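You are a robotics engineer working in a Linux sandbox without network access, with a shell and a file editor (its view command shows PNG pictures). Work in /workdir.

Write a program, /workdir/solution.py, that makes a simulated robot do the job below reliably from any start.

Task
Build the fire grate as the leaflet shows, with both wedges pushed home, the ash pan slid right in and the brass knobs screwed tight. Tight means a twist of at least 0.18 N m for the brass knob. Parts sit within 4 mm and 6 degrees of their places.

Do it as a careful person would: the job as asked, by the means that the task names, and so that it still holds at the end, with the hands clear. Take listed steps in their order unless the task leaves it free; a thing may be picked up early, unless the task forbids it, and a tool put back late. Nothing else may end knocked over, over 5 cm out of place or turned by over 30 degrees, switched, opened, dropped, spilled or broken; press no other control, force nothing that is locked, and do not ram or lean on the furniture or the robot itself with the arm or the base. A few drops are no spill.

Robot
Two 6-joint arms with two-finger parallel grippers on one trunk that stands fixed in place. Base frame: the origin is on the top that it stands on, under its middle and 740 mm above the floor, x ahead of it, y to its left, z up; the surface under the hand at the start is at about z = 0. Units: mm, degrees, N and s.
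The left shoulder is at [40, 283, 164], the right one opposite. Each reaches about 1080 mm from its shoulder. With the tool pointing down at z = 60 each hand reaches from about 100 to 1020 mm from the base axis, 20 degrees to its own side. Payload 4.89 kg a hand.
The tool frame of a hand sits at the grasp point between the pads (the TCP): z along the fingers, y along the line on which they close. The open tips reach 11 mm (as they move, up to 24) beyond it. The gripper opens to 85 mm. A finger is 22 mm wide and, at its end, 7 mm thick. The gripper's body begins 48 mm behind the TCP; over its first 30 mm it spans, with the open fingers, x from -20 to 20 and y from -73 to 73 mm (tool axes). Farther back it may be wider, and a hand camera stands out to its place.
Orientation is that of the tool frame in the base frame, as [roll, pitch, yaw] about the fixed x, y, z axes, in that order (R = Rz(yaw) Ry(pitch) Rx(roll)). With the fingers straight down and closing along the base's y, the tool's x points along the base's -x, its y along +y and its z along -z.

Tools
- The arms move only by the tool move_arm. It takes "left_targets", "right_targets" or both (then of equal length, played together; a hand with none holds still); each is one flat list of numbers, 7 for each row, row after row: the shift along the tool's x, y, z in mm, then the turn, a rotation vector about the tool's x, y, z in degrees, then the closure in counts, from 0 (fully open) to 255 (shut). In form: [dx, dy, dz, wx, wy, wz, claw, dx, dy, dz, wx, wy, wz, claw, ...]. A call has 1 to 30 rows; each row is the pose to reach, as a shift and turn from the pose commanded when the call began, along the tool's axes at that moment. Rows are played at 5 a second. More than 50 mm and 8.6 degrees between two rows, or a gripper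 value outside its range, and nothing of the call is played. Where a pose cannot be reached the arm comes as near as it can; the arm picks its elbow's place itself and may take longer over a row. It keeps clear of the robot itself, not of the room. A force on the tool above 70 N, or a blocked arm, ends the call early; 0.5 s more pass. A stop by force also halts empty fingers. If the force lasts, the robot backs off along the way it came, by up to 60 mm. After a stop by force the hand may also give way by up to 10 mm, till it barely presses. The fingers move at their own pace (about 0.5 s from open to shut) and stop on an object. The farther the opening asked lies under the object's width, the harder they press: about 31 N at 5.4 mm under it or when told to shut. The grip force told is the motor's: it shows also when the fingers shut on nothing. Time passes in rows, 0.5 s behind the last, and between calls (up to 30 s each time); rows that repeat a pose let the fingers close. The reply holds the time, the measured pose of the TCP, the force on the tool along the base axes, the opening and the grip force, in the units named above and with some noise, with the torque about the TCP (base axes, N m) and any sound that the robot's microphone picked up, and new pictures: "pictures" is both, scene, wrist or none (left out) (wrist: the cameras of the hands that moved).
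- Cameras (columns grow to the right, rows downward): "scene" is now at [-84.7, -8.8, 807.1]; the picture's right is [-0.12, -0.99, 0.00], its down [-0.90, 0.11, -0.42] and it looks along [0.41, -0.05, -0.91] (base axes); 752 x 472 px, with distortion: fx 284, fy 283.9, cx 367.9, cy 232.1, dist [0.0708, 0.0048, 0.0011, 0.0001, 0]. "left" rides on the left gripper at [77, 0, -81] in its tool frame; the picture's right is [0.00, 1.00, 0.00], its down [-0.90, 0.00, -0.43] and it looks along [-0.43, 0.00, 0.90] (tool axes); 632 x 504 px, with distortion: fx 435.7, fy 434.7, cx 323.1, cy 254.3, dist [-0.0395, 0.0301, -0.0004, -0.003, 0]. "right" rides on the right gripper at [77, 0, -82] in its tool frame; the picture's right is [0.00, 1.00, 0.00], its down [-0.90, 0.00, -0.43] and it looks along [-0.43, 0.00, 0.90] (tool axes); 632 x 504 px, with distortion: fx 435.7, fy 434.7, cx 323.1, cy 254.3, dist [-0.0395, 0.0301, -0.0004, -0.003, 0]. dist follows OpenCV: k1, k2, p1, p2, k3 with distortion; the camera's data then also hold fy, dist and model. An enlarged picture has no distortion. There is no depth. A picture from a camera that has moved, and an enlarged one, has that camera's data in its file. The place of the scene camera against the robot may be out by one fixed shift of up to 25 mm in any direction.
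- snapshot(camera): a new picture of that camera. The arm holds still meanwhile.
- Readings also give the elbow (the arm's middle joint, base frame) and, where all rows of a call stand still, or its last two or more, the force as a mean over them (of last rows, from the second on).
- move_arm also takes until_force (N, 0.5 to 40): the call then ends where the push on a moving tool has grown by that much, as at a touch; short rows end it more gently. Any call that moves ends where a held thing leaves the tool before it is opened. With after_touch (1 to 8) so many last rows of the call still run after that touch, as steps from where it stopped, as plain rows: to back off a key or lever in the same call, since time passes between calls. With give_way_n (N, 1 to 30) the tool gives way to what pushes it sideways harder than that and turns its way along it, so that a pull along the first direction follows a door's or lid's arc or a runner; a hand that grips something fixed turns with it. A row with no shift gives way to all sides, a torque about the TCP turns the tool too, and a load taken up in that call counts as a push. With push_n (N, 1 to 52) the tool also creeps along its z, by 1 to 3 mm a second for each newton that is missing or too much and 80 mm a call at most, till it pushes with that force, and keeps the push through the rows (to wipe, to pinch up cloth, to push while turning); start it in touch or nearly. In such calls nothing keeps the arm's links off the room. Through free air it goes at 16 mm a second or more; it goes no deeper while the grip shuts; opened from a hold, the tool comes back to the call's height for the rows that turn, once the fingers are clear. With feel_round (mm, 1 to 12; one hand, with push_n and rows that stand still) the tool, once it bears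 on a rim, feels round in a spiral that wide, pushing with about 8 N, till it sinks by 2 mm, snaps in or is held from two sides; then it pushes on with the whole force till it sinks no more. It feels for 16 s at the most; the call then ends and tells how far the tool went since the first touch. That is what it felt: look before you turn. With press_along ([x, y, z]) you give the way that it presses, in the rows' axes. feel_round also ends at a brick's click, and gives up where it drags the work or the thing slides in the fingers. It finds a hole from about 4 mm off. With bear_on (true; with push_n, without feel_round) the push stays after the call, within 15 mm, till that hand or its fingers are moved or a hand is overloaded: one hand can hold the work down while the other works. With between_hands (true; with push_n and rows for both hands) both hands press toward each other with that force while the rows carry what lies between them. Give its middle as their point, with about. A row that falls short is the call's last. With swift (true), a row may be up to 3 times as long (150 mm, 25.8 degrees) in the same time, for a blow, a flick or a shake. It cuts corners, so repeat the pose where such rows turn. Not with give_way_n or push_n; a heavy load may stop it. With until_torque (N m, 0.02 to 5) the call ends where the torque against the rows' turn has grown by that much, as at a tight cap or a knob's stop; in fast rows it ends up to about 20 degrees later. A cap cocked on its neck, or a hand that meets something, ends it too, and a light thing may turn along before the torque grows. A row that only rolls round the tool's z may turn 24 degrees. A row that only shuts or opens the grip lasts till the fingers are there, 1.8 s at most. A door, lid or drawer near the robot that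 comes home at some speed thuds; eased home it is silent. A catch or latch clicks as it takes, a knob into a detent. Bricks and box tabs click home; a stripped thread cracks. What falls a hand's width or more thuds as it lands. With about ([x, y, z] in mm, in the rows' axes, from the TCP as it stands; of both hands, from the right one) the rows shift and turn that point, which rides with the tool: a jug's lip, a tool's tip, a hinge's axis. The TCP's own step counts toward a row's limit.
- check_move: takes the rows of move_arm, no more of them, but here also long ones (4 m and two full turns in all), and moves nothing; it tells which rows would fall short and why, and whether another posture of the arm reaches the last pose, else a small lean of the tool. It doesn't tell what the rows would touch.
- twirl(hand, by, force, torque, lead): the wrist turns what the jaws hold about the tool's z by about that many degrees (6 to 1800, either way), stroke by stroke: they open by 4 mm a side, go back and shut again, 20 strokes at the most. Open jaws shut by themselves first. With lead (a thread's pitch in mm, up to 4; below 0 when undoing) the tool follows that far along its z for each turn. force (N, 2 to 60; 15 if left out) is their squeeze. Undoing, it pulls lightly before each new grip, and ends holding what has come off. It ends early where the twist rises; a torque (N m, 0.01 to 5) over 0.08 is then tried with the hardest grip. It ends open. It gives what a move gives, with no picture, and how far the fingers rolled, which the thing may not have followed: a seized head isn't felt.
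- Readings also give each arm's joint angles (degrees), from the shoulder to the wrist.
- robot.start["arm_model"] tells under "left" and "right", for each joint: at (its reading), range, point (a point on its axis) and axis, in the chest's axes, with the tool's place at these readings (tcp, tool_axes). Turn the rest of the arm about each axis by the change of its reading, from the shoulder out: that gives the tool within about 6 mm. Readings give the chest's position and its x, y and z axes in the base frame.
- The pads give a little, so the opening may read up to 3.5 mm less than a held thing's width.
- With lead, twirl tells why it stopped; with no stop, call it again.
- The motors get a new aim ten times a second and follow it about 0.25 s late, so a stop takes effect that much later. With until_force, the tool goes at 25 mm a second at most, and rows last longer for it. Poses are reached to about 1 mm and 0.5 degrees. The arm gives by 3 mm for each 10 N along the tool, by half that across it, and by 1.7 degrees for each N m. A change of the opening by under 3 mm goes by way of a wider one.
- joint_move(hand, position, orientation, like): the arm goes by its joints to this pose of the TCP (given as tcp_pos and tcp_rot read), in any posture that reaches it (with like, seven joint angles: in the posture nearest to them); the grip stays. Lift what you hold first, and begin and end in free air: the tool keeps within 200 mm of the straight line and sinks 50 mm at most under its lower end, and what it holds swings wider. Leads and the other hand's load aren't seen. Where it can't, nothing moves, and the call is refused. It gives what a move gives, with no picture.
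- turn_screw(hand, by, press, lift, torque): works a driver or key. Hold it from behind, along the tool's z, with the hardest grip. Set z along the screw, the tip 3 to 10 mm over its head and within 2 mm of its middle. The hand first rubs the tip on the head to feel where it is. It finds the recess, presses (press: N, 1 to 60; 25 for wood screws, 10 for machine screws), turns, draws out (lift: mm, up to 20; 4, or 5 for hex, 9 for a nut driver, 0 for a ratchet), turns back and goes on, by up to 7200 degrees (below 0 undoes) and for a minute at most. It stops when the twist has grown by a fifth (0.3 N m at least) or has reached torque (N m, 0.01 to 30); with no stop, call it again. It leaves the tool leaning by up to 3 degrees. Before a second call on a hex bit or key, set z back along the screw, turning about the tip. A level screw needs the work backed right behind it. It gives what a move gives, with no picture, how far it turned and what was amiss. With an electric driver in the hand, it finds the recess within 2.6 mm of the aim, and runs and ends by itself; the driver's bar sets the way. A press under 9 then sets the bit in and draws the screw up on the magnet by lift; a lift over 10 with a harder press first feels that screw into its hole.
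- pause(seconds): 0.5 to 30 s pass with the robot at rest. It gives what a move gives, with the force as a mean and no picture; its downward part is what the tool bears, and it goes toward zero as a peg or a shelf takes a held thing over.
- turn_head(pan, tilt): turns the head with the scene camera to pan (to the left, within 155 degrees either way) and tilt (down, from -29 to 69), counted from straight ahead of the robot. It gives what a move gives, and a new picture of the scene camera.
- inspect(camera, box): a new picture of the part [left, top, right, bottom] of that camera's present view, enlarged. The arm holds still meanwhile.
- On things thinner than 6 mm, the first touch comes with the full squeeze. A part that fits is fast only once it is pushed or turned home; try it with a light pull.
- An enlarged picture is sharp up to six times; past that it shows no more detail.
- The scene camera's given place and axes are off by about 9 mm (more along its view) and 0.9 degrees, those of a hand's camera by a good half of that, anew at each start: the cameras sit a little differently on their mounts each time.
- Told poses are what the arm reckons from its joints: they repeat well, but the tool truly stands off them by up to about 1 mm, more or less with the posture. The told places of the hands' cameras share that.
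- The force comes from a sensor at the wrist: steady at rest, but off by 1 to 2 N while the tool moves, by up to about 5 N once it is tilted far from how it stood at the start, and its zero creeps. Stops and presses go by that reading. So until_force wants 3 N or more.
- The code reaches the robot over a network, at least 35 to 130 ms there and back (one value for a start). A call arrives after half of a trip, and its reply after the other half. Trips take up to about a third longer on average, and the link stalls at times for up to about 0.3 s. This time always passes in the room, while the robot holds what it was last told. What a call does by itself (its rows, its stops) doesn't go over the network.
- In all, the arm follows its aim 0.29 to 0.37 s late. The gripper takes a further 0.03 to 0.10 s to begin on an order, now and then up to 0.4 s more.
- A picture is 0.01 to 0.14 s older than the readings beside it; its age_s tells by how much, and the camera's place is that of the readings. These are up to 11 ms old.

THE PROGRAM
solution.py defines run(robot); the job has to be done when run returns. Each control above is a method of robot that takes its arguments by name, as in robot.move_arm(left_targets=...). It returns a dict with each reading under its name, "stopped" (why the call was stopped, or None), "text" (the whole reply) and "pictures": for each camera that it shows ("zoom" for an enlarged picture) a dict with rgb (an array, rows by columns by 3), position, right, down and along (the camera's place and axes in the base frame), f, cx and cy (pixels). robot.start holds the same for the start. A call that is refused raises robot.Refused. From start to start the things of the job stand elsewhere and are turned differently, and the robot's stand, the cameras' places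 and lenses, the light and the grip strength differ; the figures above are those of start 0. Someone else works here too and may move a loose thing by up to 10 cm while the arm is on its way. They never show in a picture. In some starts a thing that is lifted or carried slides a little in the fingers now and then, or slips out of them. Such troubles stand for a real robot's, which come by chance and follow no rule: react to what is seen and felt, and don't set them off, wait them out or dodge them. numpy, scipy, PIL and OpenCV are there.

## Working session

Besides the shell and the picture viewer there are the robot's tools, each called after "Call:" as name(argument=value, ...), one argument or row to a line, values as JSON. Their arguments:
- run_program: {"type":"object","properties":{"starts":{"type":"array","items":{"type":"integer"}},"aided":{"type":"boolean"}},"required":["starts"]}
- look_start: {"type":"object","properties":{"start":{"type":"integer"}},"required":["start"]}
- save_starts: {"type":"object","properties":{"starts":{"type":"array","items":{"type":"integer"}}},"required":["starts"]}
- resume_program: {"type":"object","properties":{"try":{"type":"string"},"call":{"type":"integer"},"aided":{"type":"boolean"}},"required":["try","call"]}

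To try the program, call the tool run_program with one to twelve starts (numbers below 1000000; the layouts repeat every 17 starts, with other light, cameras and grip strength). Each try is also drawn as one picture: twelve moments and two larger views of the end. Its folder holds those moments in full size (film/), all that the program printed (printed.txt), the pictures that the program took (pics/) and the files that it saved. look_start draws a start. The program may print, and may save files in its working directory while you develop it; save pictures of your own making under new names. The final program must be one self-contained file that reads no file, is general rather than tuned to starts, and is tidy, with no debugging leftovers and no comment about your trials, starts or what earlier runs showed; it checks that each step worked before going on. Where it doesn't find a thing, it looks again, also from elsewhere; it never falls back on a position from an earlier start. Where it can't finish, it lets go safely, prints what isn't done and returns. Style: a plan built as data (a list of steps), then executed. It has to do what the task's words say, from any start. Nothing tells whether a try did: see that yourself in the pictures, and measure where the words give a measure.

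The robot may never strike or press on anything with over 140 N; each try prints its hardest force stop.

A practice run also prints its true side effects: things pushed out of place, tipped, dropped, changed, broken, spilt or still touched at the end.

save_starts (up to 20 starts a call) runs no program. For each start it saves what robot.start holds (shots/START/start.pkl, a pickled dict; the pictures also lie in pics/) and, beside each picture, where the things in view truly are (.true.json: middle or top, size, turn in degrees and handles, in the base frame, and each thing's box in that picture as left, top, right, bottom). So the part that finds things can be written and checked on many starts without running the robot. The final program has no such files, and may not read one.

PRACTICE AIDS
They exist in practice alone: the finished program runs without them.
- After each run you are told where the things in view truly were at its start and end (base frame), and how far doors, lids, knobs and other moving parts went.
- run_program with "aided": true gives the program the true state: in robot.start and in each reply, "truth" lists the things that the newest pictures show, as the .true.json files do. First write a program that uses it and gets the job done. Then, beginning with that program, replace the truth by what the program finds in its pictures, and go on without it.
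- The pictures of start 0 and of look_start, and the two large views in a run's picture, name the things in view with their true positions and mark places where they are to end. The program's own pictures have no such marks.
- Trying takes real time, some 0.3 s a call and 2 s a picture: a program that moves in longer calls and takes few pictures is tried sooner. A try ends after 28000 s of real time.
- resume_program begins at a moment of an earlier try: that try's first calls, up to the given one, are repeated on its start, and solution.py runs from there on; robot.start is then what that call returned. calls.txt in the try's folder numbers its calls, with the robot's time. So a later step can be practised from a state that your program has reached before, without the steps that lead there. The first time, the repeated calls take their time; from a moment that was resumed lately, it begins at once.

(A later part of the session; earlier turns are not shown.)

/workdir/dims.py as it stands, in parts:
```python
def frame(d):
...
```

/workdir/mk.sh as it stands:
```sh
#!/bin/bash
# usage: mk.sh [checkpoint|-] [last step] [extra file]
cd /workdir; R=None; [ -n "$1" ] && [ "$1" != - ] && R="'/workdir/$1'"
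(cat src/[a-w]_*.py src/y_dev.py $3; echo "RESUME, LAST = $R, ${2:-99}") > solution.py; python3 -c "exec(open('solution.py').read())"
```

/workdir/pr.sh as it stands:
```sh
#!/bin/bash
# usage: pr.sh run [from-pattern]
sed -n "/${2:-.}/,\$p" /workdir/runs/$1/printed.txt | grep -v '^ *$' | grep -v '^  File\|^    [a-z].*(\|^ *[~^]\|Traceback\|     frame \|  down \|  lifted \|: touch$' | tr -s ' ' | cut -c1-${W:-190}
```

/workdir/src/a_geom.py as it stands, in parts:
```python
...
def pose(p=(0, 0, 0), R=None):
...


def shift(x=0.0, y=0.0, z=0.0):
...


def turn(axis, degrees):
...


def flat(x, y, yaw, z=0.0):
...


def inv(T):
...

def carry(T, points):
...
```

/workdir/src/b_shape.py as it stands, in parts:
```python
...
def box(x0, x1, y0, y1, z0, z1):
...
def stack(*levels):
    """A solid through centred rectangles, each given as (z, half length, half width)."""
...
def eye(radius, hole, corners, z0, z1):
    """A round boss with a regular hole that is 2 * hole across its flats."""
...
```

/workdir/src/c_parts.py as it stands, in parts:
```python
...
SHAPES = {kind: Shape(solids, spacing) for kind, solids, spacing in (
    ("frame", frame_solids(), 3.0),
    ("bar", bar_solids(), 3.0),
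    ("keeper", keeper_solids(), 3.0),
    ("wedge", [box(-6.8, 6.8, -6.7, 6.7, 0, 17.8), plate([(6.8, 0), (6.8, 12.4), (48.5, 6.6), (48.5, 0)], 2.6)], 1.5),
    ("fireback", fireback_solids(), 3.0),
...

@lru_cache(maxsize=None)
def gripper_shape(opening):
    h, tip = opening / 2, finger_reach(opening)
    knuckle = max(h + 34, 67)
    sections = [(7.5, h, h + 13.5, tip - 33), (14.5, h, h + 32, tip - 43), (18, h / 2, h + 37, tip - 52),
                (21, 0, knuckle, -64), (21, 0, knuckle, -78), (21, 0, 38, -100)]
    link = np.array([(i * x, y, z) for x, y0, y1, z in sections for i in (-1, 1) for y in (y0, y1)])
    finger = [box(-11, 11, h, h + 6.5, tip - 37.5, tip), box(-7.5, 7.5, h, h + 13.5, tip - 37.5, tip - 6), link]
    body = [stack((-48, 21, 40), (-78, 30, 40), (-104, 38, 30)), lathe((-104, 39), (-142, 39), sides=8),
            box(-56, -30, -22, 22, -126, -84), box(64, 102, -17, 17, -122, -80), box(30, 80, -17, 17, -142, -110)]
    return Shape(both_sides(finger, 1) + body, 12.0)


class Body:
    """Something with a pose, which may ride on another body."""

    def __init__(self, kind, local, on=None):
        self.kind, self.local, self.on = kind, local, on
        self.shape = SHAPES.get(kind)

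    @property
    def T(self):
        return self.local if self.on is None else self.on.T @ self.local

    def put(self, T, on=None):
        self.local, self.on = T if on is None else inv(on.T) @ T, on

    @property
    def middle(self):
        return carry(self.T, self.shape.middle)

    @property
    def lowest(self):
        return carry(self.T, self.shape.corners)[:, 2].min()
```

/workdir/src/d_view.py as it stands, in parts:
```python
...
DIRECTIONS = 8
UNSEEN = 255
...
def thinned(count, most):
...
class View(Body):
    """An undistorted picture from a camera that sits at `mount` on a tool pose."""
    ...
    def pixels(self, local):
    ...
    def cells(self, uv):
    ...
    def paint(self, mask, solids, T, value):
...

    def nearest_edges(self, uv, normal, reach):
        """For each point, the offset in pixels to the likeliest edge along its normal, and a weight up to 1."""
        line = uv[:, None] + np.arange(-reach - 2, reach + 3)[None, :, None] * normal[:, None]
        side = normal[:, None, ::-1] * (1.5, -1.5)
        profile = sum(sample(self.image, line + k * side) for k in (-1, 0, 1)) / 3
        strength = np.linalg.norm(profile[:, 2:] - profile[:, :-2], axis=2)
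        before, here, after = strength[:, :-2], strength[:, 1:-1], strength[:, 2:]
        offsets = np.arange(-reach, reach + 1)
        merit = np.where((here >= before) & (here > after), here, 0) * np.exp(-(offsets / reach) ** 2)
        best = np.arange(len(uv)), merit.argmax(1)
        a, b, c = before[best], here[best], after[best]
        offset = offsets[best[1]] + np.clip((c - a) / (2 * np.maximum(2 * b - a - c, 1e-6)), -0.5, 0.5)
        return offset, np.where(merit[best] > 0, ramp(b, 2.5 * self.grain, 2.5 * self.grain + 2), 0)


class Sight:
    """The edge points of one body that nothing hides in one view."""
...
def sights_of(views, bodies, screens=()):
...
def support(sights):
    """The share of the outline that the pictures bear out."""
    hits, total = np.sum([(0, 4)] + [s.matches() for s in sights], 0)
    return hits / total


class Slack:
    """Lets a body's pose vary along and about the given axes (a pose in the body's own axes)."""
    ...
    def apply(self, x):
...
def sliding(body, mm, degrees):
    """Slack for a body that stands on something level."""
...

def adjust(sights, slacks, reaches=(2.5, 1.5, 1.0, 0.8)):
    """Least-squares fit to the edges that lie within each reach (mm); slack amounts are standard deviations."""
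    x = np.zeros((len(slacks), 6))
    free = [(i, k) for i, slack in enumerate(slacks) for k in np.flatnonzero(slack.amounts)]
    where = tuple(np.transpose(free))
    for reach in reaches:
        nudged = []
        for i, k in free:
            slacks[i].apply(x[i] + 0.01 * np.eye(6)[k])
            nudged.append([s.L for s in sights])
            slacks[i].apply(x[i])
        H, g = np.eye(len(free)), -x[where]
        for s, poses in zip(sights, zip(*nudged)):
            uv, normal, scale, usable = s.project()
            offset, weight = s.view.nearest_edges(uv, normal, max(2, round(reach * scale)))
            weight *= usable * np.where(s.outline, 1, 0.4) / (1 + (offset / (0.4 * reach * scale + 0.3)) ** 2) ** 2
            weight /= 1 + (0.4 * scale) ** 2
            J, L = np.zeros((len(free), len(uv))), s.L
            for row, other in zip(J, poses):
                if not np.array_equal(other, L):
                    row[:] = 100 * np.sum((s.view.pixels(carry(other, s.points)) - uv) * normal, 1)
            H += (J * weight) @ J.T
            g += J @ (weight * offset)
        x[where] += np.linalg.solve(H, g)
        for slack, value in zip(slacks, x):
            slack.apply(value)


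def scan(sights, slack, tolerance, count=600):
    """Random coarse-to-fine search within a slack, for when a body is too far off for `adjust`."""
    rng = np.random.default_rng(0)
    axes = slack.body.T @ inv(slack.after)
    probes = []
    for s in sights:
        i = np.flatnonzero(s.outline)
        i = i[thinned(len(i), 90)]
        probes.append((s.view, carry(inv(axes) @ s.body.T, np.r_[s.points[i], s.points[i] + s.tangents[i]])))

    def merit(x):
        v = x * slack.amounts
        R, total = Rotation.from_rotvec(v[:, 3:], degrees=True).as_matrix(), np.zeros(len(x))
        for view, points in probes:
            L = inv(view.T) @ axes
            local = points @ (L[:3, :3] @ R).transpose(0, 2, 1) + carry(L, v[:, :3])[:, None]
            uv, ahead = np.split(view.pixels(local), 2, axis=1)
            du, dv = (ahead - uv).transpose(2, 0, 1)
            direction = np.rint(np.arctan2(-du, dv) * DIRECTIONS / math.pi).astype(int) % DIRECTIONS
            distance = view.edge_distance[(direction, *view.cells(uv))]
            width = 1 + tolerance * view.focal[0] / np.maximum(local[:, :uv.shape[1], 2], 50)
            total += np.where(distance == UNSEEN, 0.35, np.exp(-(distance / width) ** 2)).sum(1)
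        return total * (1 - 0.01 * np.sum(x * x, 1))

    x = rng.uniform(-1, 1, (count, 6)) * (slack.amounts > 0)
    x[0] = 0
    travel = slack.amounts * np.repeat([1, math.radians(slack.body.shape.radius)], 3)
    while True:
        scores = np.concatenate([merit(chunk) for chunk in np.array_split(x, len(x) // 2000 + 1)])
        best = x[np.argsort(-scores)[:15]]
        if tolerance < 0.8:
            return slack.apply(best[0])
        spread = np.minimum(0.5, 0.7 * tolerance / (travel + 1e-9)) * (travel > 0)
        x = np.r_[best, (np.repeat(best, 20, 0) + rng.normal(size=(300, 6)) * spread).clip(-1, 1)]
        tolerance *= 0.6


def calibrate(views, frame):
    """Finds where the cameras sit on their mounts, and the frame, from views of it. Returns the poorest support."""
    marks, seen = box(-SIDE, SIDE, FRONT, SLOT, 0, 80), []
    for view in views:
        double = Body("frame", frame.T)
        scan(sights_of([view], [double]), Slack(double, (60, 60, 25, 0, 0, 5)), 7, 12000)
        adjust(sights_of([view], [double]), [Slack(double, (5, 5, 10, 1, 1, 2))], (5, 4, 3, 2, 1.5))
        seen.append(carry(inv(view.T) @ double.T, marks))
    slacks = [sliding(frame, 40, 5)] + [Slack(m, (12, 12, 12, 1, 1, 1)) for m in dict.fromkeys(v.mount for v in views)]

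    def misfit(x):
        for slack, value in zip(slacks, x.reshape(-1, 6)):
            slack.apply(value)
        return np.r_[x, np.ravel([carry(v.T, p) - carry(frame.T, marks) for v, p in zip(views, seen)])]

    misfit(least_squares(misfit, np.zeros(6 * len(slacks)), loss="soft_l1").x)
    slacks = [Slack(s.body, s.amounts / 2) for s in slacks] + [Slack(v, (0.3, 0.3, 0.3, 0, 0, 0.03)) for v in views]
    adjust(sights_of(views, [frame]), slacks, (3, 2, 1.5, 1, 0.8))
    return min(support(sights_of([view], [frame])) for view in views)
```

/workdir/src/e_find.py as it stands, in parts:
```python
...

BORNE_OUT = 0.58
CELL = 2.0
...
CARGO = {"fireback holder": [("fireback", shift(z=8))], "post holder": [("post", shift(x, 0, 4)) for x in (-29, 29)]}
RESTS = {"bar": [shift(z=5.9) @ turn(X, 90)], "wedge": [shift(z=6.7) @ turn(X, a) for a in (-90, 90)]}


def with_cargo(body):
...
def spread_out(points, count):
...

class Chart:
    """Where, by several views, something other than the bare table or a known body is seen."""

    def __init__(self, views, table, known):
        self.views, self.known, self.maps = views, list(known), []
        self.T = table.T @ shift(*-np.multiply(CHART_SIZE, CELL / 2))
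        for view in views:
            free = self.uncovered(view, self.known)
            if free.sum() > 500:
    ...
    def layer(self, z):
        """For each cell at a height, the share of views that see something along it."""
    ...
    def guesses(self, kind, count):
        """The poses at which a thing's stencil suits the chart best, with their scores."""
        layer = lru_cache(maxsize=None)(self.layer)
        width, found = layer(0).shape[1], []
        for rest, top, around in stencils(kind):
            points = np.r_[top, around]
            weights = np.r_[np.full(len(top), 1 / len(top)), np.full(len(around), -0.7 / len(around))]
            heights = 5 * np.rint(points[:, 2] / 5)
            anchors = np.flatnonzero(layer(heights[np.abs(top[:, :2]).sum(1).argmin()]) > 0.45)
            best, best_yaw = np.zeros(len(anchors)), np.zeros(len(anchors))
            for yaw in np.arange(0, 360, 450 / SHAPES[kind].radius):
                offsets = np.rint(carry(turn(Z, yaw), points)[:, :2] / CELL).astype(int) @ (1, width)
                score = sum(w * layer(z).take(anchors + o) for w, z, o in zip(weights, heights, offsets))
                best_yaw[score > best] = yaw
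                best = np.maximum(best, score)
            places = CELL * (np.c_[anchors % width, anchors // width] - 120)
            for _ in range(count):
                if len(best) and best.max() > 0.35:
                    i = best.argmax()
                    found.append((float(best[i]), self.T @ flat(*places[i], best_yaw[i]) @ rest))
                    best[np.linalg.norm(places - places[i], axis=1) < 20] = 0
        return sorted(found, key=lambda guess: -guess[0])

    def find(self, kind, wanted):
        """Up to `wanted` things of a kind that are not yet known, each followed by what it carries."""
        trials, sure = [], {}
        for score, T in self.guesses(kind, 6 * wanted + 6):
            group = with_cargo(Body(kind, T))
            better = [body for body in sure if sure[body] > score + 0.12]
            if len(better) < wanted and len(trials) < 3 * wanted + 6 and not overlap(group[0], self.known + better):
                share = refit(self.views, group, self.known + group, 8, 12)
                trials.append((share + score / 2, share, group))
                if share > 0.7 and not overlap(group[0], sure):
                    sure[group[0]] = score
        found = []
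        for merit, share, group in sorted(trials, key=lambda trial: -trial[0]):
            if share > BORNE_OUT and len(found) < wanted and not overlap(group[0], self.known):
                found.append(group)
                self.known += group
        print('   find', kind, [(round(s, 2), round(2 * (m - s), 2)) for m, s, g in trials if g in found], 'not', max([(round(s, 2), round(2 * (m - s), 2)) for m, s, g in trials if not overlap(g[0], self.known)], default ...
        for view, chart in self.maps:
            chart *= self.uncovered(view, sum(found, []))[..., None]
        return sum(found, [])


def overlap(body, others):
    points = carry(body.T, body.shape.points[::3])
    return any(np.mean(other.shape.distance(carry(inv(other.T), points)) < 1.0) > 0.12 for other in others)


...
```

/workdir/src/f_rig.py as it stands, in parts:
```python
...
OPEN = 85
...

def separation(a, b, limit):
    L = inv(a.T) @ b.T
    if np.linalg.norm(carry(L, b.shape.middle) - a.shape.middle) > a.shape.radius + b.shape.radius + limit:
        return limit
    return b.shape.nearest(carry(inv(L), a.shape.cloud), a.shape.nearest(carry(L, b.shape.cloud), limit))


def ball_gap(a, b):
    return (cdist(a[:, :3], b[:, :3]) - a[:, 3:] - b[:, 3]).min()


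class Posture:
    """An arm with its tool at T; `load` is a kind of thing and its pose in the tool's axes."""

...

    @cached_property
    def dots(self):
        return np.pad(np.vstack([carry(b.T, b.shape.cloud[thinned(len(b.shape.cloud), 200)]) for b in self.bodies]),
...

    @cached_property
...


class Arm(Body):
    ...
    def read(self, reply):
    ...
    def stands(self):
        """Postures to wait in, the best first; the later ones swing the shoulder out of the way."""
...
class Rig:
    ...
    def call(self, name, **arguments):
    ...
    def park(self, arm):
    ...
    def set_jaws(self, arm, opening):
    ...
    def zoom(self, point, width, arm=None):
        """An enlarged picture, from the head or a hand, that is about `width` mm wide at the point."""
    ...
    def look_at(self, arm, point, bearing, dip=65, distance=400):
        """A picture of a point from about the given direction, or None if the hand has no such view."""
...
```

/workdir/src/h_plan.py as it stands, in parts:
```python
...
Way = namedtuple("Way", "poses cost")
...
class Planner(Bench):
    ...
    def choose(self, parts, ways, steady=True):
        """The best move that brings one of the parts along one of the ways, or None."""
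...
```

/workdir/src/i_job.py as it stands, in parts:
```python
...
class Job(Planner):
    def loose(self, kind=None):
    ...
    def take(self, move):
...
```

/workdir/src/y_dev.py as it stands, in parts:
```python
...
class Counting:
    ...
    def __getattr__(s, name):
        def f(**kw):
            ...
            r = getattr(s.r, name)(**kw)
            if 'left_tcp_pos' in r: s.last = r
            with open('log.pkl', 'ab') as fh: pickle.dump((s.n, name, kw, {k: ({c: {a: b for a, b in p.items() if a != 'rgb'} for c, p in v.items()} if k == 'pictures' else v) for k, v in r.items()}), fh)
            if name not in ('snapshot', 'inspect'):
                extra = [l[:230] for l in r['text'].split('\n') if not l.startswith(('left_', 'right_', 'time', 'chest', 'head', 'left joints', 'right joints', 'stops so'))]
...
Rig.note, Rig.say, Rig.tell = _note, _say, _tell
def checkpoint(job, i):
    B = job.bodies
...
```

```bash
cd /workdir; W=330 ./pr.sh 013_start12; R=runs/013_start12; python3 tile.py v/a.jpg 1 0.7 1 $(ls $R/*grip.jpg | sed -n '2p;3p') $(ls $R/*seat.jpg | tail -1)
```

```text
CHECKPOINT 14 plain rail call 417 t 741.0 cpu 1
 move plain rail [ 255. -274. 0.] left at [ 0. 0. 26.1] z [ 0. 0. -1.] x [ 1. -0. 0.] open 33.4 cost 1.9
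 look 420 0.95 [-0.5 1. 0. 0. 0. 0.5]
 grip 430 [0.89, 0.77] [ 0.8 -0.3 -0.9 -0.3 0.1 -0.2]
 entry 431 [-0.3 -0.1 0.4 0.1 0.1 -0.2] F [-0.3 0.5 -2.4] M [-7. -5. 2.] w 12.0
 in 432 [-0.7 0.1 -0.9 0.1 -0.1 -0.2] F [-0.1 0.5 -2. ] M [-12. -4. 0.] w 12.0
 seat 438 0.78 [ 0.4 -0.1 1. -0.3 -1.1 -179.7]
CHECKPOINT 15 twisted rail call 440 t 787.9 cpu 2
 move twisted rail [ 132. -181. 0.] left at [ 0. 0. 26.1] z [ 0. 0. -1.] x [ 1. -0. 0.] open 33 cost 2.6
 look 443 0.8 [ 0.9 -0.4 0. 0. 0. 0.1]
 grip 453 [0.78, 0.74] [ 0.2 0.2 0. -0.2 0. -0.4]
 entry 454 [ 0.3 0.6 -0.1 -0.2 -0.1 0.1] F [-0.1 0.6 -2. ] M [-8. -3. 0.] w 11.6
 in 455 [ 0. 0.6 0.3 -0.2 -0.1 0.1] F [-0.5 1.4 5.2] M [-4. 4. 1.] w 11.6
 seat 461 0.71 [ 0.1 0.8 -0.4 -0.2 -4.6 179.9]
CHECKPOINT 16 left knob call 463 t 830.7 cpu 5
 move knob [ 438. -146. 0.] left at [ 0. 0. 32.3] z [ 0. 0. -1.] x [-1. 0. 0.] open 50 cost 1.0
 look 466 0.91 [-0.4 0.2 0. 0. 0. 3.5]
 grip 475 [0.88, 0.83] [-0.1 -0.2 -0.6 0.1 -0.2 -0. ]
 entry 476 [-0.2 -0.2 -0. 0.1 0.1 -0.1] F [ 0. 0.5 -1.2] M [-7. 0. 1.] w 27.2
 in 477 [ 0.1 0.1 -6.1 -0. 0.1 -0.1] F [-0.9 0.9 0.9] M [-10. -1. 2.] w 27.2
 [478] fingers rolled: 1200.0 strokes: 7
 twirl 478 [-122.2 -98.3 139.9] F [ 0.3 0.4 -0.3] M [-7. 5. 0.] w 40.8
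 [479] fingers rolled: 900.0 strokes: 6
 twirl 479 [-120.7 -96.7 137.4] F [-0.2 0.2 -0.1] M [-3. -3. -1.] w 40.8
 [480] fingers rolled: 78.0 strokes: 3 stopped: the twist at the wrist rose to the torque asked for
 twirl 480 [-121.6 -97.3 137.3] F [-0.1 0.1 -0.6] M [-1. -3. 0.] w 40.8
 seat 486 0.91 [-0.7 -0.6 -0. -0.4 0.4 -5.6]
CHECKPOINT 17 right knob call 487 t 1019.3 cpu 7
 move knob [ 451. -232. 0.] right at [ 0. 0. 32.3] z [ 0. 0. -1.] x [-1. 0. 0.] open 50 cost 0.9
 look 491 0.91 [ 1.5 0.7 0. 0. 0. -6.2]
 grip 500 [0.92, 0.86] [-0. -0.1 -0.6 -0. 0.2 -0. ]
 entry 501 [ 0.2 -0.2 -0.6 0.3 -0.2 -0.1] F [-0.1 0.4 -0.3] M [-4. -2. -2.] w 26.8
 in 502 [ 0.7 -0.3 -6.3 0.1 -0.1 -0.1] F [-0.1 0.5 1.3] M [-12. -5. -3.] w 26.8
 [503] fingers rolled: 1200.0 strokes: 7
 twirl 503 [122.1 -96.8 141.4] F [0.1 0. 0.4] M [ 2. 2. -3.] w 40.4
 [504] fingers rolled: 900.0 strokes: 6
 twirl 504 [121.8 -96.7 138.9] F [ 0.3 -0.1 0. ] M [ 1. 5. -3.] w 40.4
 [505] fingers rolled: 78.0 strokes: 3 stopped: the twist at the wrist rose to the torque asked for
 twirl 505 [121.8 -97.6 138.9] F [-0.1 0.1 0.3] M [-1. -2. -4.] w 40.4
 seat 511 0.94 [ 0. 0. 0.3 -0.4 -0.4 54.8]
CHECKPOINT 18 end call 512 t 1211.4 cpu 9
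```

View /workdir/v/a.jpg

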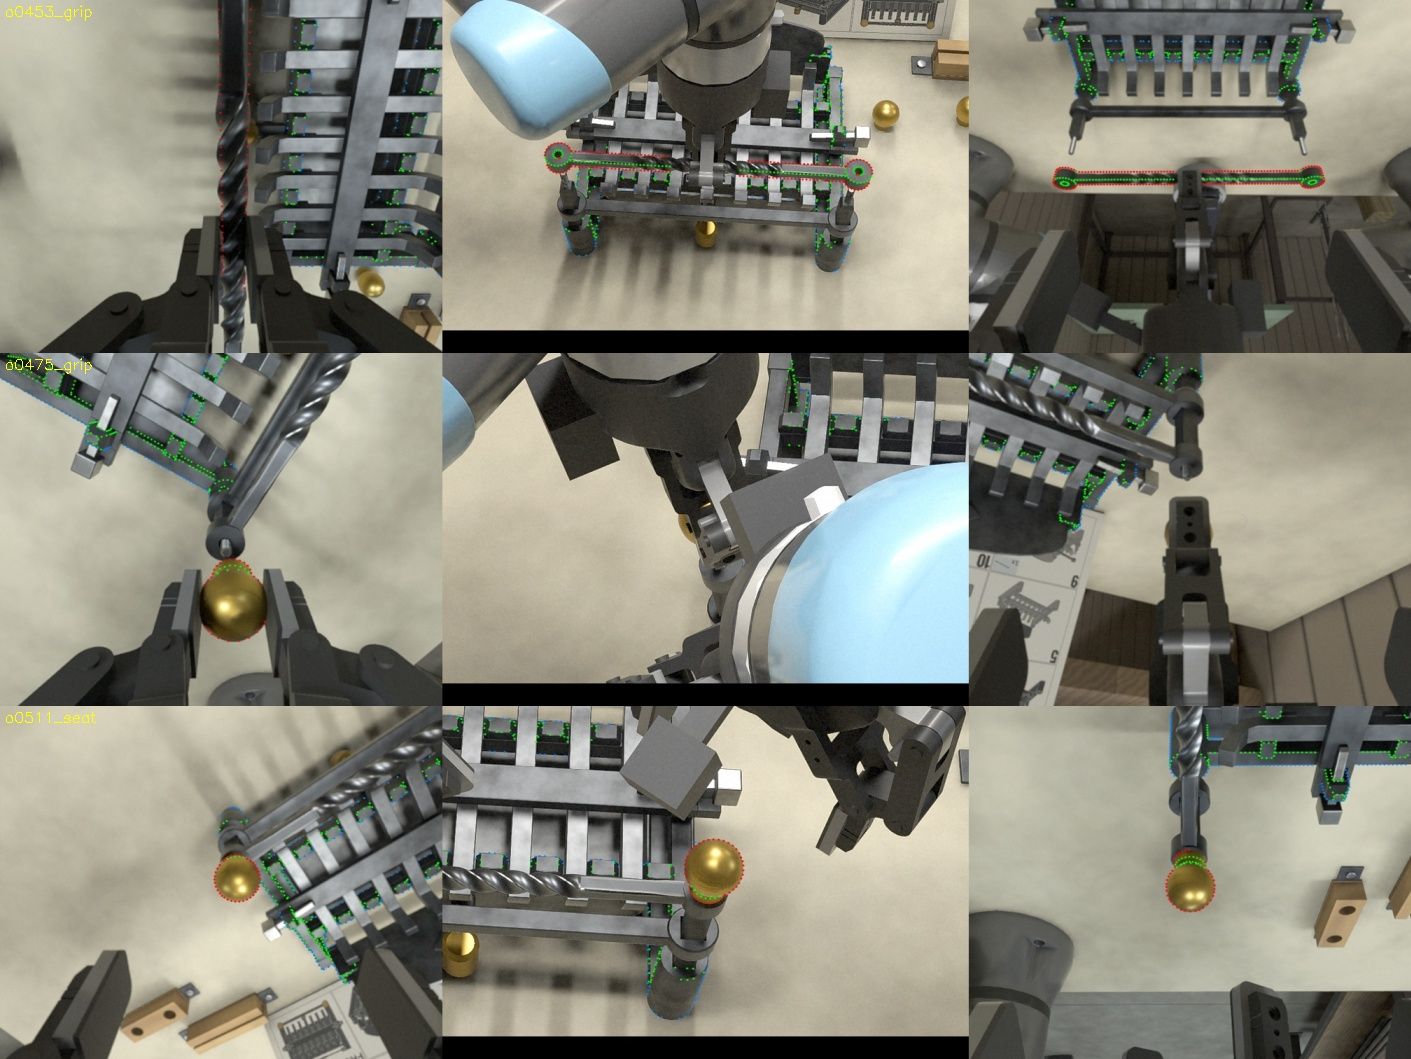

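```bash
cd /workdir; cp -r src /tmp/src_v1; python3 - <<'EOF'
p='src/d_view.py'; s=open(p).read()
a=s.index("    @cached_property\n    def edge_distance"); b=s.index("    def nearest_edges")
s=s[:a]+'''    def edge_maps(self, wanted=True):
        """For each direction, how far each pixel is from a wanted edge that runs across it."""
        dx, dy = (cv2.Sobel(self.image, cv2.CV_32F, *order) * (10 / self.grain) for order in ((1, 0), (0, 1)))
        channel = np.hypot(dx, dy).argmax(2)[..., None]
        dx, dy = (np.take_along_axis(d, channel, 2)[..., 0] for d in (dx, dy))
        edges = wanted & (cv2.Canny(dx.astype(np.int16), dy.astype(np.int16), 100, 200, L2gradient=True) > 0)
        angle = np.arctan2(dy, dx)
        maps = np.array([cv2.distanceTransform(np.uint8(~(edges & (np.abs(np.sin(angle - a)) < 0.4))), cv2.DIST_L2, 3)
                         for a in np.arange(DIRECTIONS, dtype=np.float32) * math.pi / DIRECTIONS])
        return np.where(self.clear, maps.clip(0, UNSEEN - 1).round(), UNSEEN).astype(np.uint8)

    @cached_property
    def all_edges(self):
        return self.edge_maps()

    def fitness(self, maps, R, t, points, tangents, tolerance):
        """For each of many poses of some edge points, how many of them lie near an edge that runs their way."""
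        L = inv(self.T)
        rows = np.float32(self.K @ np.dstack([L[:3, :3] @ R, carry(L, t)]))
        probe = np.float32(np.c_[np.r_[points, points + tangents], np.ones(2 * len(points))])
        u, v, depth = (rows[:, k] @ probe.T for k in range(3))
        depth = np.maximum(depth, 20)
        (u, ahead_u), (v, ahead_v), (depth, _) = (np.split(a, 2, axis=1) for a in (u / depth, v / depth, depth))
        direction = np.rint(np.arctan2(u - ahead_u, ahead_v - v) * (DIRECTIONS / math.pi)).astype(int) % DIRECTIONS
        column, row = ((a + 0.5).clip(0, most - 1).astype(int) for a, most in zip((u, v), self.size))
        distance, width = maps[direction, row, column], 1 + float(tolerance * self.focal[0]) / depth
        return np.where(distance == UNSEEN, 0.35, np.exp(-(distance / width) ** 2)).sum(1)

'''+s[b:]
a=s.index("def scan("); b=s.index("def calibrate")
s=s[:a]+'''def scan(sights, slack, tolerance, count=600):
    """Random coarse-to-fine search within a slack, for when a body is too far off for `adjust`."""
    rng, axes, probes = np.random.default_rng(0), slack.body.T @ inv(slack.after), []
    for s in sights:
        i, L = np.flatnonzero(s.outline), inv(axes) @ s.body.T
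        i = i[thinned(len(i), 90)]
        probes.append((s.view, carry(L, s.points[i]), s.tangents[i] @ L[:3, :3].T))

    def merit(x):
        v = x * slack.amounts
        R, t = axes[:3, :3] @ Rotation.from_rotvec(v[:, 3:], degrees=True).as_matrix(), carry(axes, v[:, :3])
        total = sum(view.fitness(view.all_edges, R, t, *probe, tolerance) for view, *probe in probes)
        return (total + 1) * (1 - 0.01 * np.sum(x * x, 1))

    x = rng.uniform(-1, 1, (count, 6)) * (slack.amounts > 0)
    x[0] = 0
    travel = slack.amounts * np.repeat([1, math.radians(slack.body.shape.radius)], 3)
    while True:
        scores = np.concatenate([merit(chunk) for chunk in np.array_split(x, len(x) // 2000 + 1)])
        best = x[np.argsort(-scores)[:15]]
        if tolerance < 0.8:
            return slack.apply(best[0])
        spread = np.minimum(0.5, 0.7 * tolerance / (travel + 1e-9)) * (travel > 0)
        x = np.r_[best, (np.repeat(best, 20, 0) + rng.normal(size=(300, 6)) * spread).clip(-1, 1)]
        tolerance *= 0.6


def settle(sights, slack):
    """Fits within a slack while each view may be off a little. Returns the support."""
    views = dict.fromkeys(s.view for s in sights)
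    shifts = [Slack(view, np.r_[1, 1, 0, 0, 0, 0] * math.dist(view.T[:3, 3], slack.body.middle) / 350) for view in views]
    adjust(sights, [slack, *shifts], (3.5, 2.5, 1.5, 1.0))
    share = support(sights)
    for each in shifts:
        each.apply(np.zeros(6))
    return share


'''+s[b:]
s=s.replace("    return hits / total\n","    return float(hits / total)\n")
s=s.replace('''def adjust(sights''','''def floating(body, mm, degrees):
    """Slack in every direction."""
    return Slack(body, np.repeat([mm, degrees], 3), pose(body.shape.middle))


def adjust(sights''',1)
open(p,'w').write(s)

p='src/e_find.py'; s=open(p).read()
s=s.replace("BORNE_OUT = 0.58","BORNE_OUT, CERTAIN = 0.6, 0.78")
s=s.replace('''RESTS = {"bar": [shift(z=5.9) @ turn(X, 90)], "wedge": [shift(z=6.7) @ turn(X, a) for a in (-90, 90)]}\n''','''SIDES_UP = [turn(X, 0), turn(X, 90), turn(X, -90), turn(Y, -90), turn(Y, 90), turn(X, 180)]\n''')
a=s.index("@lru_cache(maxsize=None)\ndef stencils"); b=s.index("class Chart")
s=s[:a]+'''@lru_cache(maxsize=None)
def stencil(kind):
    """For a thing that stands upright: its pose, points on its top, and points on the table around it."""
    group = with_cargo(Body(kind, np.eye(4)))
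    corners = np.vstack([carry(b.T, b.shape.corners) for b in group])
    step = 1.0 + 0.012 * group[0].shape.radius
    axes = [np.arange(low, high, step) for low, high in zip(corners.min(0) - (9, 9, 0), corners.max(0) + 9)]
    grid = np.stack(np.meshgrid(*axes[:2], [0.0], indexing="ij"), -1)[:, :, 0]
    for z in np.arange(corners[:, 2].max() - 0.5, 0, -1.5):
        for body in group:
            bare = np.nonzero(grid[..., 2] == 0)
            grid[(*bare, 2)] = z * (body.shape.distance(carry(inv(body.T), grid[bare] + z * Z)) < step / 4)
    covered = grid[..., 2] > 0
    inward, outward = (step * cv2.distanceTransform(np.uint8(m), cv2.DIST_L2, 3) for m in (covered, ~covered))
    top = spread_out(grid[np.abs(inward - 5) < 3.1], 50)
    grid[..., 2] = cv2.dilate(grid[..., 2], np.ones((2 * round(8 / step) + 1,) * 2))
    around = spread_out(grid[np.abs(outward - 6.5) < 1.7], 50)
    centre = np.r_[top[np.linalg.norm(top - top.mean(0), axis=1).argmin(), :2], 0]
    return pose(-centre), top - centre, around - centre


def overlap(body, others):
    points = carry(body.T, body.shape.points[::3])
    return any(np.mean(other.shape.distance(carry(inv(other.T), points)) < 1.0) > 0.12 for other in others)


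def refit(views, group, screens, mm, degrees):
    """Fits the first body of a group, which carries the others, where it stands. Returns the support."""
    scan(sights_of(views, group, screens), sliding(group[0], mm, degrees), 2.5)
    return settle(sights_of(views, group, screens), sliding(group[0], 3, 5))


'''+s[b:]
a=s.index("        width, found = layer(0).shape[1], []"); b=s.index("    def find(self")
s=s[:a]+'''        rest, top, around = stencil(kind)
        width, points, found = layer(0).shape[1], np.r_[top, around], []
        weights = np.r_[np.full(len(top), 1 / len(top)), np.full(len(around), -0.7 / len(around))]
        heights = 5 * np.rint(points[:, 2] / 5)
        anchors = np.flatnonzero(layer(heights[np.abs(top[:, :2]).sum(1).argmin()]) > 0.45)
        best, best_yaw = np.zeros(len(anchors)), np.zeros(len(anchors))
        for yaw in np.arange(0, 360, 450 / SHAPES[kind].radius):
            offsets = np.rint(carry(turn(Z, yaw), points)[:, :2] / CELL).astype(int) @ (1, width)
            score = sum(w * layer(z).take(anchors + o) for w, z, o in zip(weights, heights, offsets))
            best_yaw[score > best] = yaw
            best = np.maximum(best, score)
        places = CELL * (np.c_[anchors % width, anchors // width] - 120)
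        while len(found) < count and best.max(initial=0) > 0.35:
            i = best.argmax()
            found.append((float(best[i]), self.T @ flat(*places[i], best_yaw[i]) @ rest))
            best[np.linalg.norm(places - places[i], axis=1) < 20] = 0
        return found

'''+s[b:]
s=s.replace("if share > 0.7 and not overlap","if share > CERTAIN and not overlap")
s=s[:s.rindex("def overlap(body, others):")]+'''class Clues:
    """The edges in some views that no known body explains, and the points in space at which they meet."""

    def __init__(self, views, table, known):
        self.views, self.known = views, list(known)
        self.maps = [view.edge_maps(self.unexplained(view, table)) for view in views]
        grid = carry(table.T, np.mgrid[-396:400:8, -596:600:8, 6:150:10].reshape(3, -1).T)
        near, seen = np.zeros((2, len(grid)))
        for view, maps in zip(views, self.maps):
            local = carry(inv(view.T), grid)
            distance = maps.min(0)[view.cells(view.pixels(local))]
            seen += distance < UNSEEN
            near += (distance < UNSEEN) & (distance * local[:, 2] < 6 * view.focal[0])
        share = near / (seen + 1)
        self.points, self.weights = grid[share >= 0.5], share[share >= 0.5] ** 8

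    def unexplained(self, view, table):
        mask = np.zeros_like(view.clear)
        view.paint(mask, [box(x, x + 99, y, y + 99, 0, 0) for x in range(-396, 396, 99) for y in range(-594, 594, 99)],
                   table.T, 1)
        for body in [*view.grippers, *(body for body in self.known if body.kind in ("mast", "leaflet"))]:
            view.paint(mask, body.shape.solids, body.T, 0)
        mask = cv2.erode(mask & view.clear, np.ones((9, 9)))
        for body in self.known:
            sight = Sight(view, body, self.known, most=3000)
            ends = [view.pixels(carry(sight.L, sight.points + mm * sight.tangents)) for mm in (-2, 2)]
            if len(sight.points):
                cv2.polylines(mask, np.stack(ends, 1).round().astype(np.int32), False, 0, 5)
        return mask > 0

    def spots(self, count):
        """The places at which most is unexplained."""
        weights, found = self.weights.copy(), []
        centres = self.points[np.argsort(-weights)[:3000:6]]
        around = cdist(centres, self.points)
        while len(found) < count and weights.any():
            best = ((around < 40) @ weights).argmax()
            found.append(centres[best])
            weights[around[best] < 160] = 0
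        return found

    def guess(self, shape, side_up, rng, count=12000):
        """The pose with about that side up in which a shape explains the clues best, after its score."""
        probe = cdist(spread_out(shape.points, 40), shape.points).argmin(1)
        points, tangents = shape.points[probe] - shape.middle, shape.tangents[probe]

        def lowest(R):
            return (R[:, 2] @ points.T).min(1)

        def merit(R, t, tolerance):
            t[:, 2] = np.maximum(t[:, 2], -lowest(R))
            return sum(view.fitness(maps, R, t, points, tangents, tolerance) for view, maps in zip(self.views, self.maps))

        tilts = rng.normal(size=(count, 2)) * rng.choice([2, 12, 25], (count, 1))
        R = Rotation.from_euler("xyz", np.c_[tilts, rng.uniform(0, 360, count)], degrees=True).as_matrix() @ side_up[:3, :3]
        t = rng.choice(self.points, count, p=self.weights / self.weights.sum())
        t -= np.einsum("nij,nj->ni", R, rng.choice(points, count))
        t[::2, 2] = 0
        scores = np.concatenate([merit(R[i:i + 1000], t[i:i + 1000], 8) for i in range(0, count, 1000)])
        for keep, tolerance in ((80, 7), (60, 6), (40, 5), (30, 4), (20, 3), (10, 2.5), (5, 2), (3, 2)):
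            best = np.repeat(np.argsort(-scores)[:keep], 1200 // keep)
            steps = rng.normal(size=(keep, 1200 // keep, 6)) * tolerance * rng.uniform(0.2, 0.9, (keep, 1200 // keep, 1))
            steps[:, 0] = 0
            steps = steps.reshape(-1, 6) / np.r_[1, 1, 1, np.sqrt(shape.half @ shape.half - shape.half ** 2)]
            R, t = R[best] @ Rotation.from_rotvec(steps[:, 3:]).as_matrix(), t[best] + steps[:, :3]
            scores = merit(R, t, tolerance).reshape(keep, -1)
            scores = np.where(scores == scores.max(1, keepdims=True), scores, 0).ravel()
        return scores.max(), pose(t[scores.argmax()], R[scores.argmax()]) @ pose(-shape.middle)

    def find(self, kind):
        """A thing of that kind in any pose, or None."""
        rng, trials = np.random.default_rng(0), []
        guesses = [self.guess(SHAPES[kind], side_up, rng) for side_up in SIDES_UP if len(self.points)]
        for score, T in guesses:
            body = Body(kind, T)
            scan(sights_of(self.views, [body], self.known), floating(body, 3, 250 / body.shape.radius), 2)
            for _ in range(2):
                sights = sights_of(self.views, [body], self.known)
                share = settle(sights, floating(body, 3, 10))
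            if body.lowest > -4 and all(separation(body, other, 0) > -4 for other in self.known):
                trials.append((share * math.sqrt(score), share, body))
        print('   hunt', kind, len(self.points), [round(g[0]) for g in guesses], [round(t[1], 2) for t in trials])  #DBG
        _, share, body = max(trials, key=lambda trial: trial[0], default=(0, 0, None))
        return body if share > BORNE_OUT else None
'''
open(p,'w').write(s)

p='src/f_rig.py'; s=open(p).read()
a=s.index("def separation"); b=s.index("def ball_gap"); sep=s[a:b]; s=s[:a]+s[b:]
open(p,'w').write(s)
open('src/c_parts.py','a').write("\n\n"+sep.rstrip()+"\n")
EOF
cat > src/x7.py <<'EOF'
def experiment(job):
    rng = np.random.default_rng(SEED)
    for a in job.arms: job.park(a)
    for n, (kind, where) in enumerate(DROPS):
        try:
            F = job.frame.T
            parts = [b for b in job.loose(kind) if not hasattr(b, 'gone')]
            p = carry(F, (*where, 150)) if len(where) == 2 else np.array(where, float)
            ways = [Way([pose(p) @ turn(Z, y) @ turn(Y, 15)] * 2, rng.uniform(0, 2)) for y in range(10, 360, 40)]
            move = job.choose(parts, ways); job.take(move); job.travel(move.arm, move.way.poses[0] @ move.hold)
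            job.set_jaws(move.arm, OPEN); move.arm.held = None; job.bodies.remove(move.part); job.call('pause', seconds=2)
            job.park(move.arm); spot = np.r_[p[:2], 30]; views = [job.zoom(spot, 600)]; truth = list(job.robot.truth)
            for arm in job.arms:
                for bearing in (0, -100) if arm.side > 0 else (90, 180):
                    views.append(job.look_at(arm, spot, bearing, 60, 380)); truth += job.robot.truth
                job.park(arm)
            views = list(filter(None, views))
            truth = list({str(t): t for t in truth}.values())
            pickle.dump(dict(kind=kind, truth=truth, bodies=[(b.kind, b.T) for b in job.bodies], table=job.table.T, views=dump_views(views)), open('drop%d.pkl' % n, 'wb'))
            b = Clues(views, job.table, job.bodies).find(kind)
            if b: b.gone = True; job.bodies.append(b); print(kind, b.middle, b.T[2, :3])
        except Exception: print(traceback.format_exc()[-300:])
SEED, DROPS = 1, [('wedge', (60, 30)), ('knob', (280, -200, 110)), ('post', (160, 20, 100)), ('bar', (-20, -30)), ('plain rail', (230, -230, 110)), ('bar', (300, 330, 120)), ('wedge', (200, 150, 100)), ('keeper', (0, 20)), ('knob', (-60, -20)), ('fireback', (400, 330, 100))]
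EOF
python3 - <<'EOF'
p='/workdir/src/y_dev.py'; s=open(p).read()
s=s.replace("            if 'left_tcp_pos' in r: s.last = r\n","            if 'left_tcp_pos' in r: s.last = r\n            s.truth = r.get('truth') or []\n")
s=s.replace("def checkpoint(job, i):","""def dump_views(views): return [(cv2.imencode('.png', v.rgb)[1], v.focal, v.centre, np.packbits(v.clear), v.T, [(g.T, g.shape.solids[0][:, 1].min() * 2) for g in v.grippers]) for v in views]
def checkpoint(job, i):""")
open(p,'w').write(s)
EOF
cat >> off.py <<'EOF'
def load_views(d):
    V=[]
    for png,f,c,clear,T,gs in d:
        G=[Body('gripper',g) for g,o in gs]
        for g,(_,o) in zip(G,gs): g.shape=gripper_shape(round(o))
        v=View(dict(rgb=cv2.imdecode(png,1),f=f[0],fy=f[1],cx=c[0],cy=c[1]),T,Body('mount',np.eye(4)),[],G); v.clear=np.unpackbits(clear).reshape(v.clear.shape); V.append(v)
    return V
EOF
grep CHECKPOINT runs/010_start12/printed.txt | sed -n 5p; ./mk.sh runs/010_start12/ck04.pkl 0 src/x7.py
```

```text
CHECKPOINT 4 bar 3 call 131 t 239.5 cpu 31
```

```bash
cd /workdir && ls src && wc -l src/*.py && cat mk.sh && cat src/x7.py
```

```text
a_geom.py
b_shape.py
c_parts.py
d_view.py
e_find.py
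f_rig.py
g_survey.py
h_plan.py
i_job.py
x1.py
x2.py
x3.py
x4.py
x5.py
x6.py
x7.py
x_explore_base.py
x_old_view.py
y_dev.py
   143 src/a_geom.py
   101 src/b_shape.py
   124 src/c_parts.py
   275 src/d_view.py
   220 src/e_find.py
   269 src/f_rig.py
    90 src/g_survey.py
   150 src/h_plan.py
   281 src/i_job.py
    26 src/x1.py
    47 src/x2.py
    32 src/x3.py
    31 src/x4.py
    32 src/x5.py
    10 src/x6.py
    23 src/x7.py
    80 src/x_explore_base.py
    74 src/x_old_view.py
    58 src/y_dev.py
  2066 total
#!/bin/bash
# usage: mk.sh [checkpoint|-] [last step] [extra file]
cd /workdir; R=None; [ -n "$1" ] && [ "$1" != - ] && R="'/workdir/$1'"
(cat src/[a-w]_*.py src/y_dev.py $3; echo "RESUME, LAST = $R, ${2:-99}") > solution.py; python3 -c "exec(open('solution.py').read())"
def experiment(job):
    rng = np.random.default_rng(SEED)
    for a in job.arms: job.park(a)
    for n, (kind, where) in enumerate(DROPS):
        try:
            F = job.frame.T
            parts = [b for b in job.loose(kind) if not hasattr(b, 'gone')]
            p = carry(F, (*where, 150)) if len(where) == 2 else np.array(where, float)
            ways = [Way([pose(p) @ turn(Z, y) @ turn(Y, 15)] * 2, rng.uniform(0, 2)) for y in range(10, 360, 40)]
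            move = job.choose(parts, ways); job.take(move); job.travel(move.arm, move.way.poses[0] @ move.hold)
            job.set_jaws(move.arm, OPEN); move.arm.held = None; job.bodies.remove(move.part); job.call('pause', seconds=2)
            job.park(move.arm); spot = np.r_[p[:2], 30]; views = [job.zoom(spot, 600)]; truth = list(job.robot.truth)
            for arm in job.arms:
                for bearing in (0, -100) if arm.side > 0 else (90, 180):
                    views.append(job.look_at(arm, spot, bearing, 60, 380)); truth += job.robot.truth
                job.park(arm)
            views = list(filter(None, views))
            truth = list({str(t): t for t in truth}.values())
            pickle.dump(dict(kind=kind, truth=truth, bodies=[(b.kind, b.T) for b in job.bodies], table=job.table.T, views=dump_views(views)), open('drop%d.pkl' % n, 'wb'))
            b = Clues(views, job.table, job.bodies).find(kind)
            if b: b.gone = True; job.bodies.append(b); print(kind, b.middle, b.T[2, :3])
        except Exception: print(traceback.format_exc()[-300:])
SEED, DROPS = 1, [('wedge', (60, 30)), ('knob', (280, -200, 110)), ('post', (160, 20, 100)), ('bar', (-20, -30)), ('plain rail', (230, -230, 110)), ('bar', (300, 330, 120)), ('wedge', (200, 150, 100)), ('keeper', (0, 20)), ('knob', (-60, -20)), ('fireback', (400, 330, 100))]
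```

Call:
resume_program(
  try="runs/010_start12",
  call=131,
  aided=true,
)

```text
start 12: the program ran to its end; ended at 805 s after 228 calls; force stops 0; side effects: none; picture: runs/014_start12/film.png
truly, at the start (base frame, mm): grate frame middle [367.0, 32.0, 44.0], turned -89.0 degrees; grate bar middle [313.0, 434.0, 20.0], turned -178.0 degrees; grate bar middle [307.0, 400.0, 20.0], turned 1.0 degrees; grate bar middle [190.0, 132.0, 20.0], turned 82.0 degrees; grate bar middle [186.0, 322.0, 20.0], turned 94.0 degrees; grate bar middle [302.0, 353.0, 20.0], turned 10.0 degrees; grate bar middle [316.0, 274.0, 20.0], turned 22.0 degrees; flat keeper middle [307.0, -273.0, 4.0], turned -88.0 degrees; bright wedge middle [373.0, -179.0, 9.0], turned 136.0 degrees; front post middle [445.0, -306.0, 69.0], turned -90.0 degrees; bright wedge middle [395.0, -273.0, 9.0], turned -87.0 degrees; front post middle [445.0, -364.0, 69.0], turned -90.0 degrees; plain rail middle [254.0, -273.0, 6.0], turned -90.0 degrees; twisted rail middle [132.0, -179.0, 6.0], turned -65.0 degrees; arched fireback middle [515.0, -260.0, 54.0], turned -90.0 degrees; ash pan middle [547.0, 353.0, 14.0], turned 34.0 degrees
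truly, at the end (base frame, mm): grate frame middle [367.0, 32.0, 44.0], turned -89.0 degrees; grate bar middle [282.0, 30.0, 37.0], turned 50.0 degrees; grate bar middle [373.0, -30.0, 63.0], turned 1.0 degrees; grate bar middle [292.0, 345.0, 29.0], turned -83.0 degrees; grate bar middle [371.0, 94.0, 63.0], turned -179.0 degrees; grate bar middle [186.0, 322.0, 20.0], turned 94.0 degrees; grate bar middle [373.0, -61.0, 63.0], turned 1.0 degrees; grate bar middle [371.0, 126.0, 63.0], turned 1.0 degrees; flat keeper middle [451.0, 34.0, 47.0], turned -51.0 degrees; bright wedge middle [377.0, 19.0, 6.0], turned 78.0 degrees; front post middle [225.0, 63.0, 12.0], turned -147.0 degrees; bright wedge middle [223.0, 112.0, 9.0], turned 106.0 degrees; front post middle [445.0, -364.0, 69.0], turned -90.0 degrees; plain rail middle [195.0, -187.0, 16.0], turned -152.0 degrees; twisted rail middle [132.0, -179.0, 6.0], turned -65.0 degrees; arched fireback middle [357.0, 350.0, 18.0], turned -104.0 degrees
```

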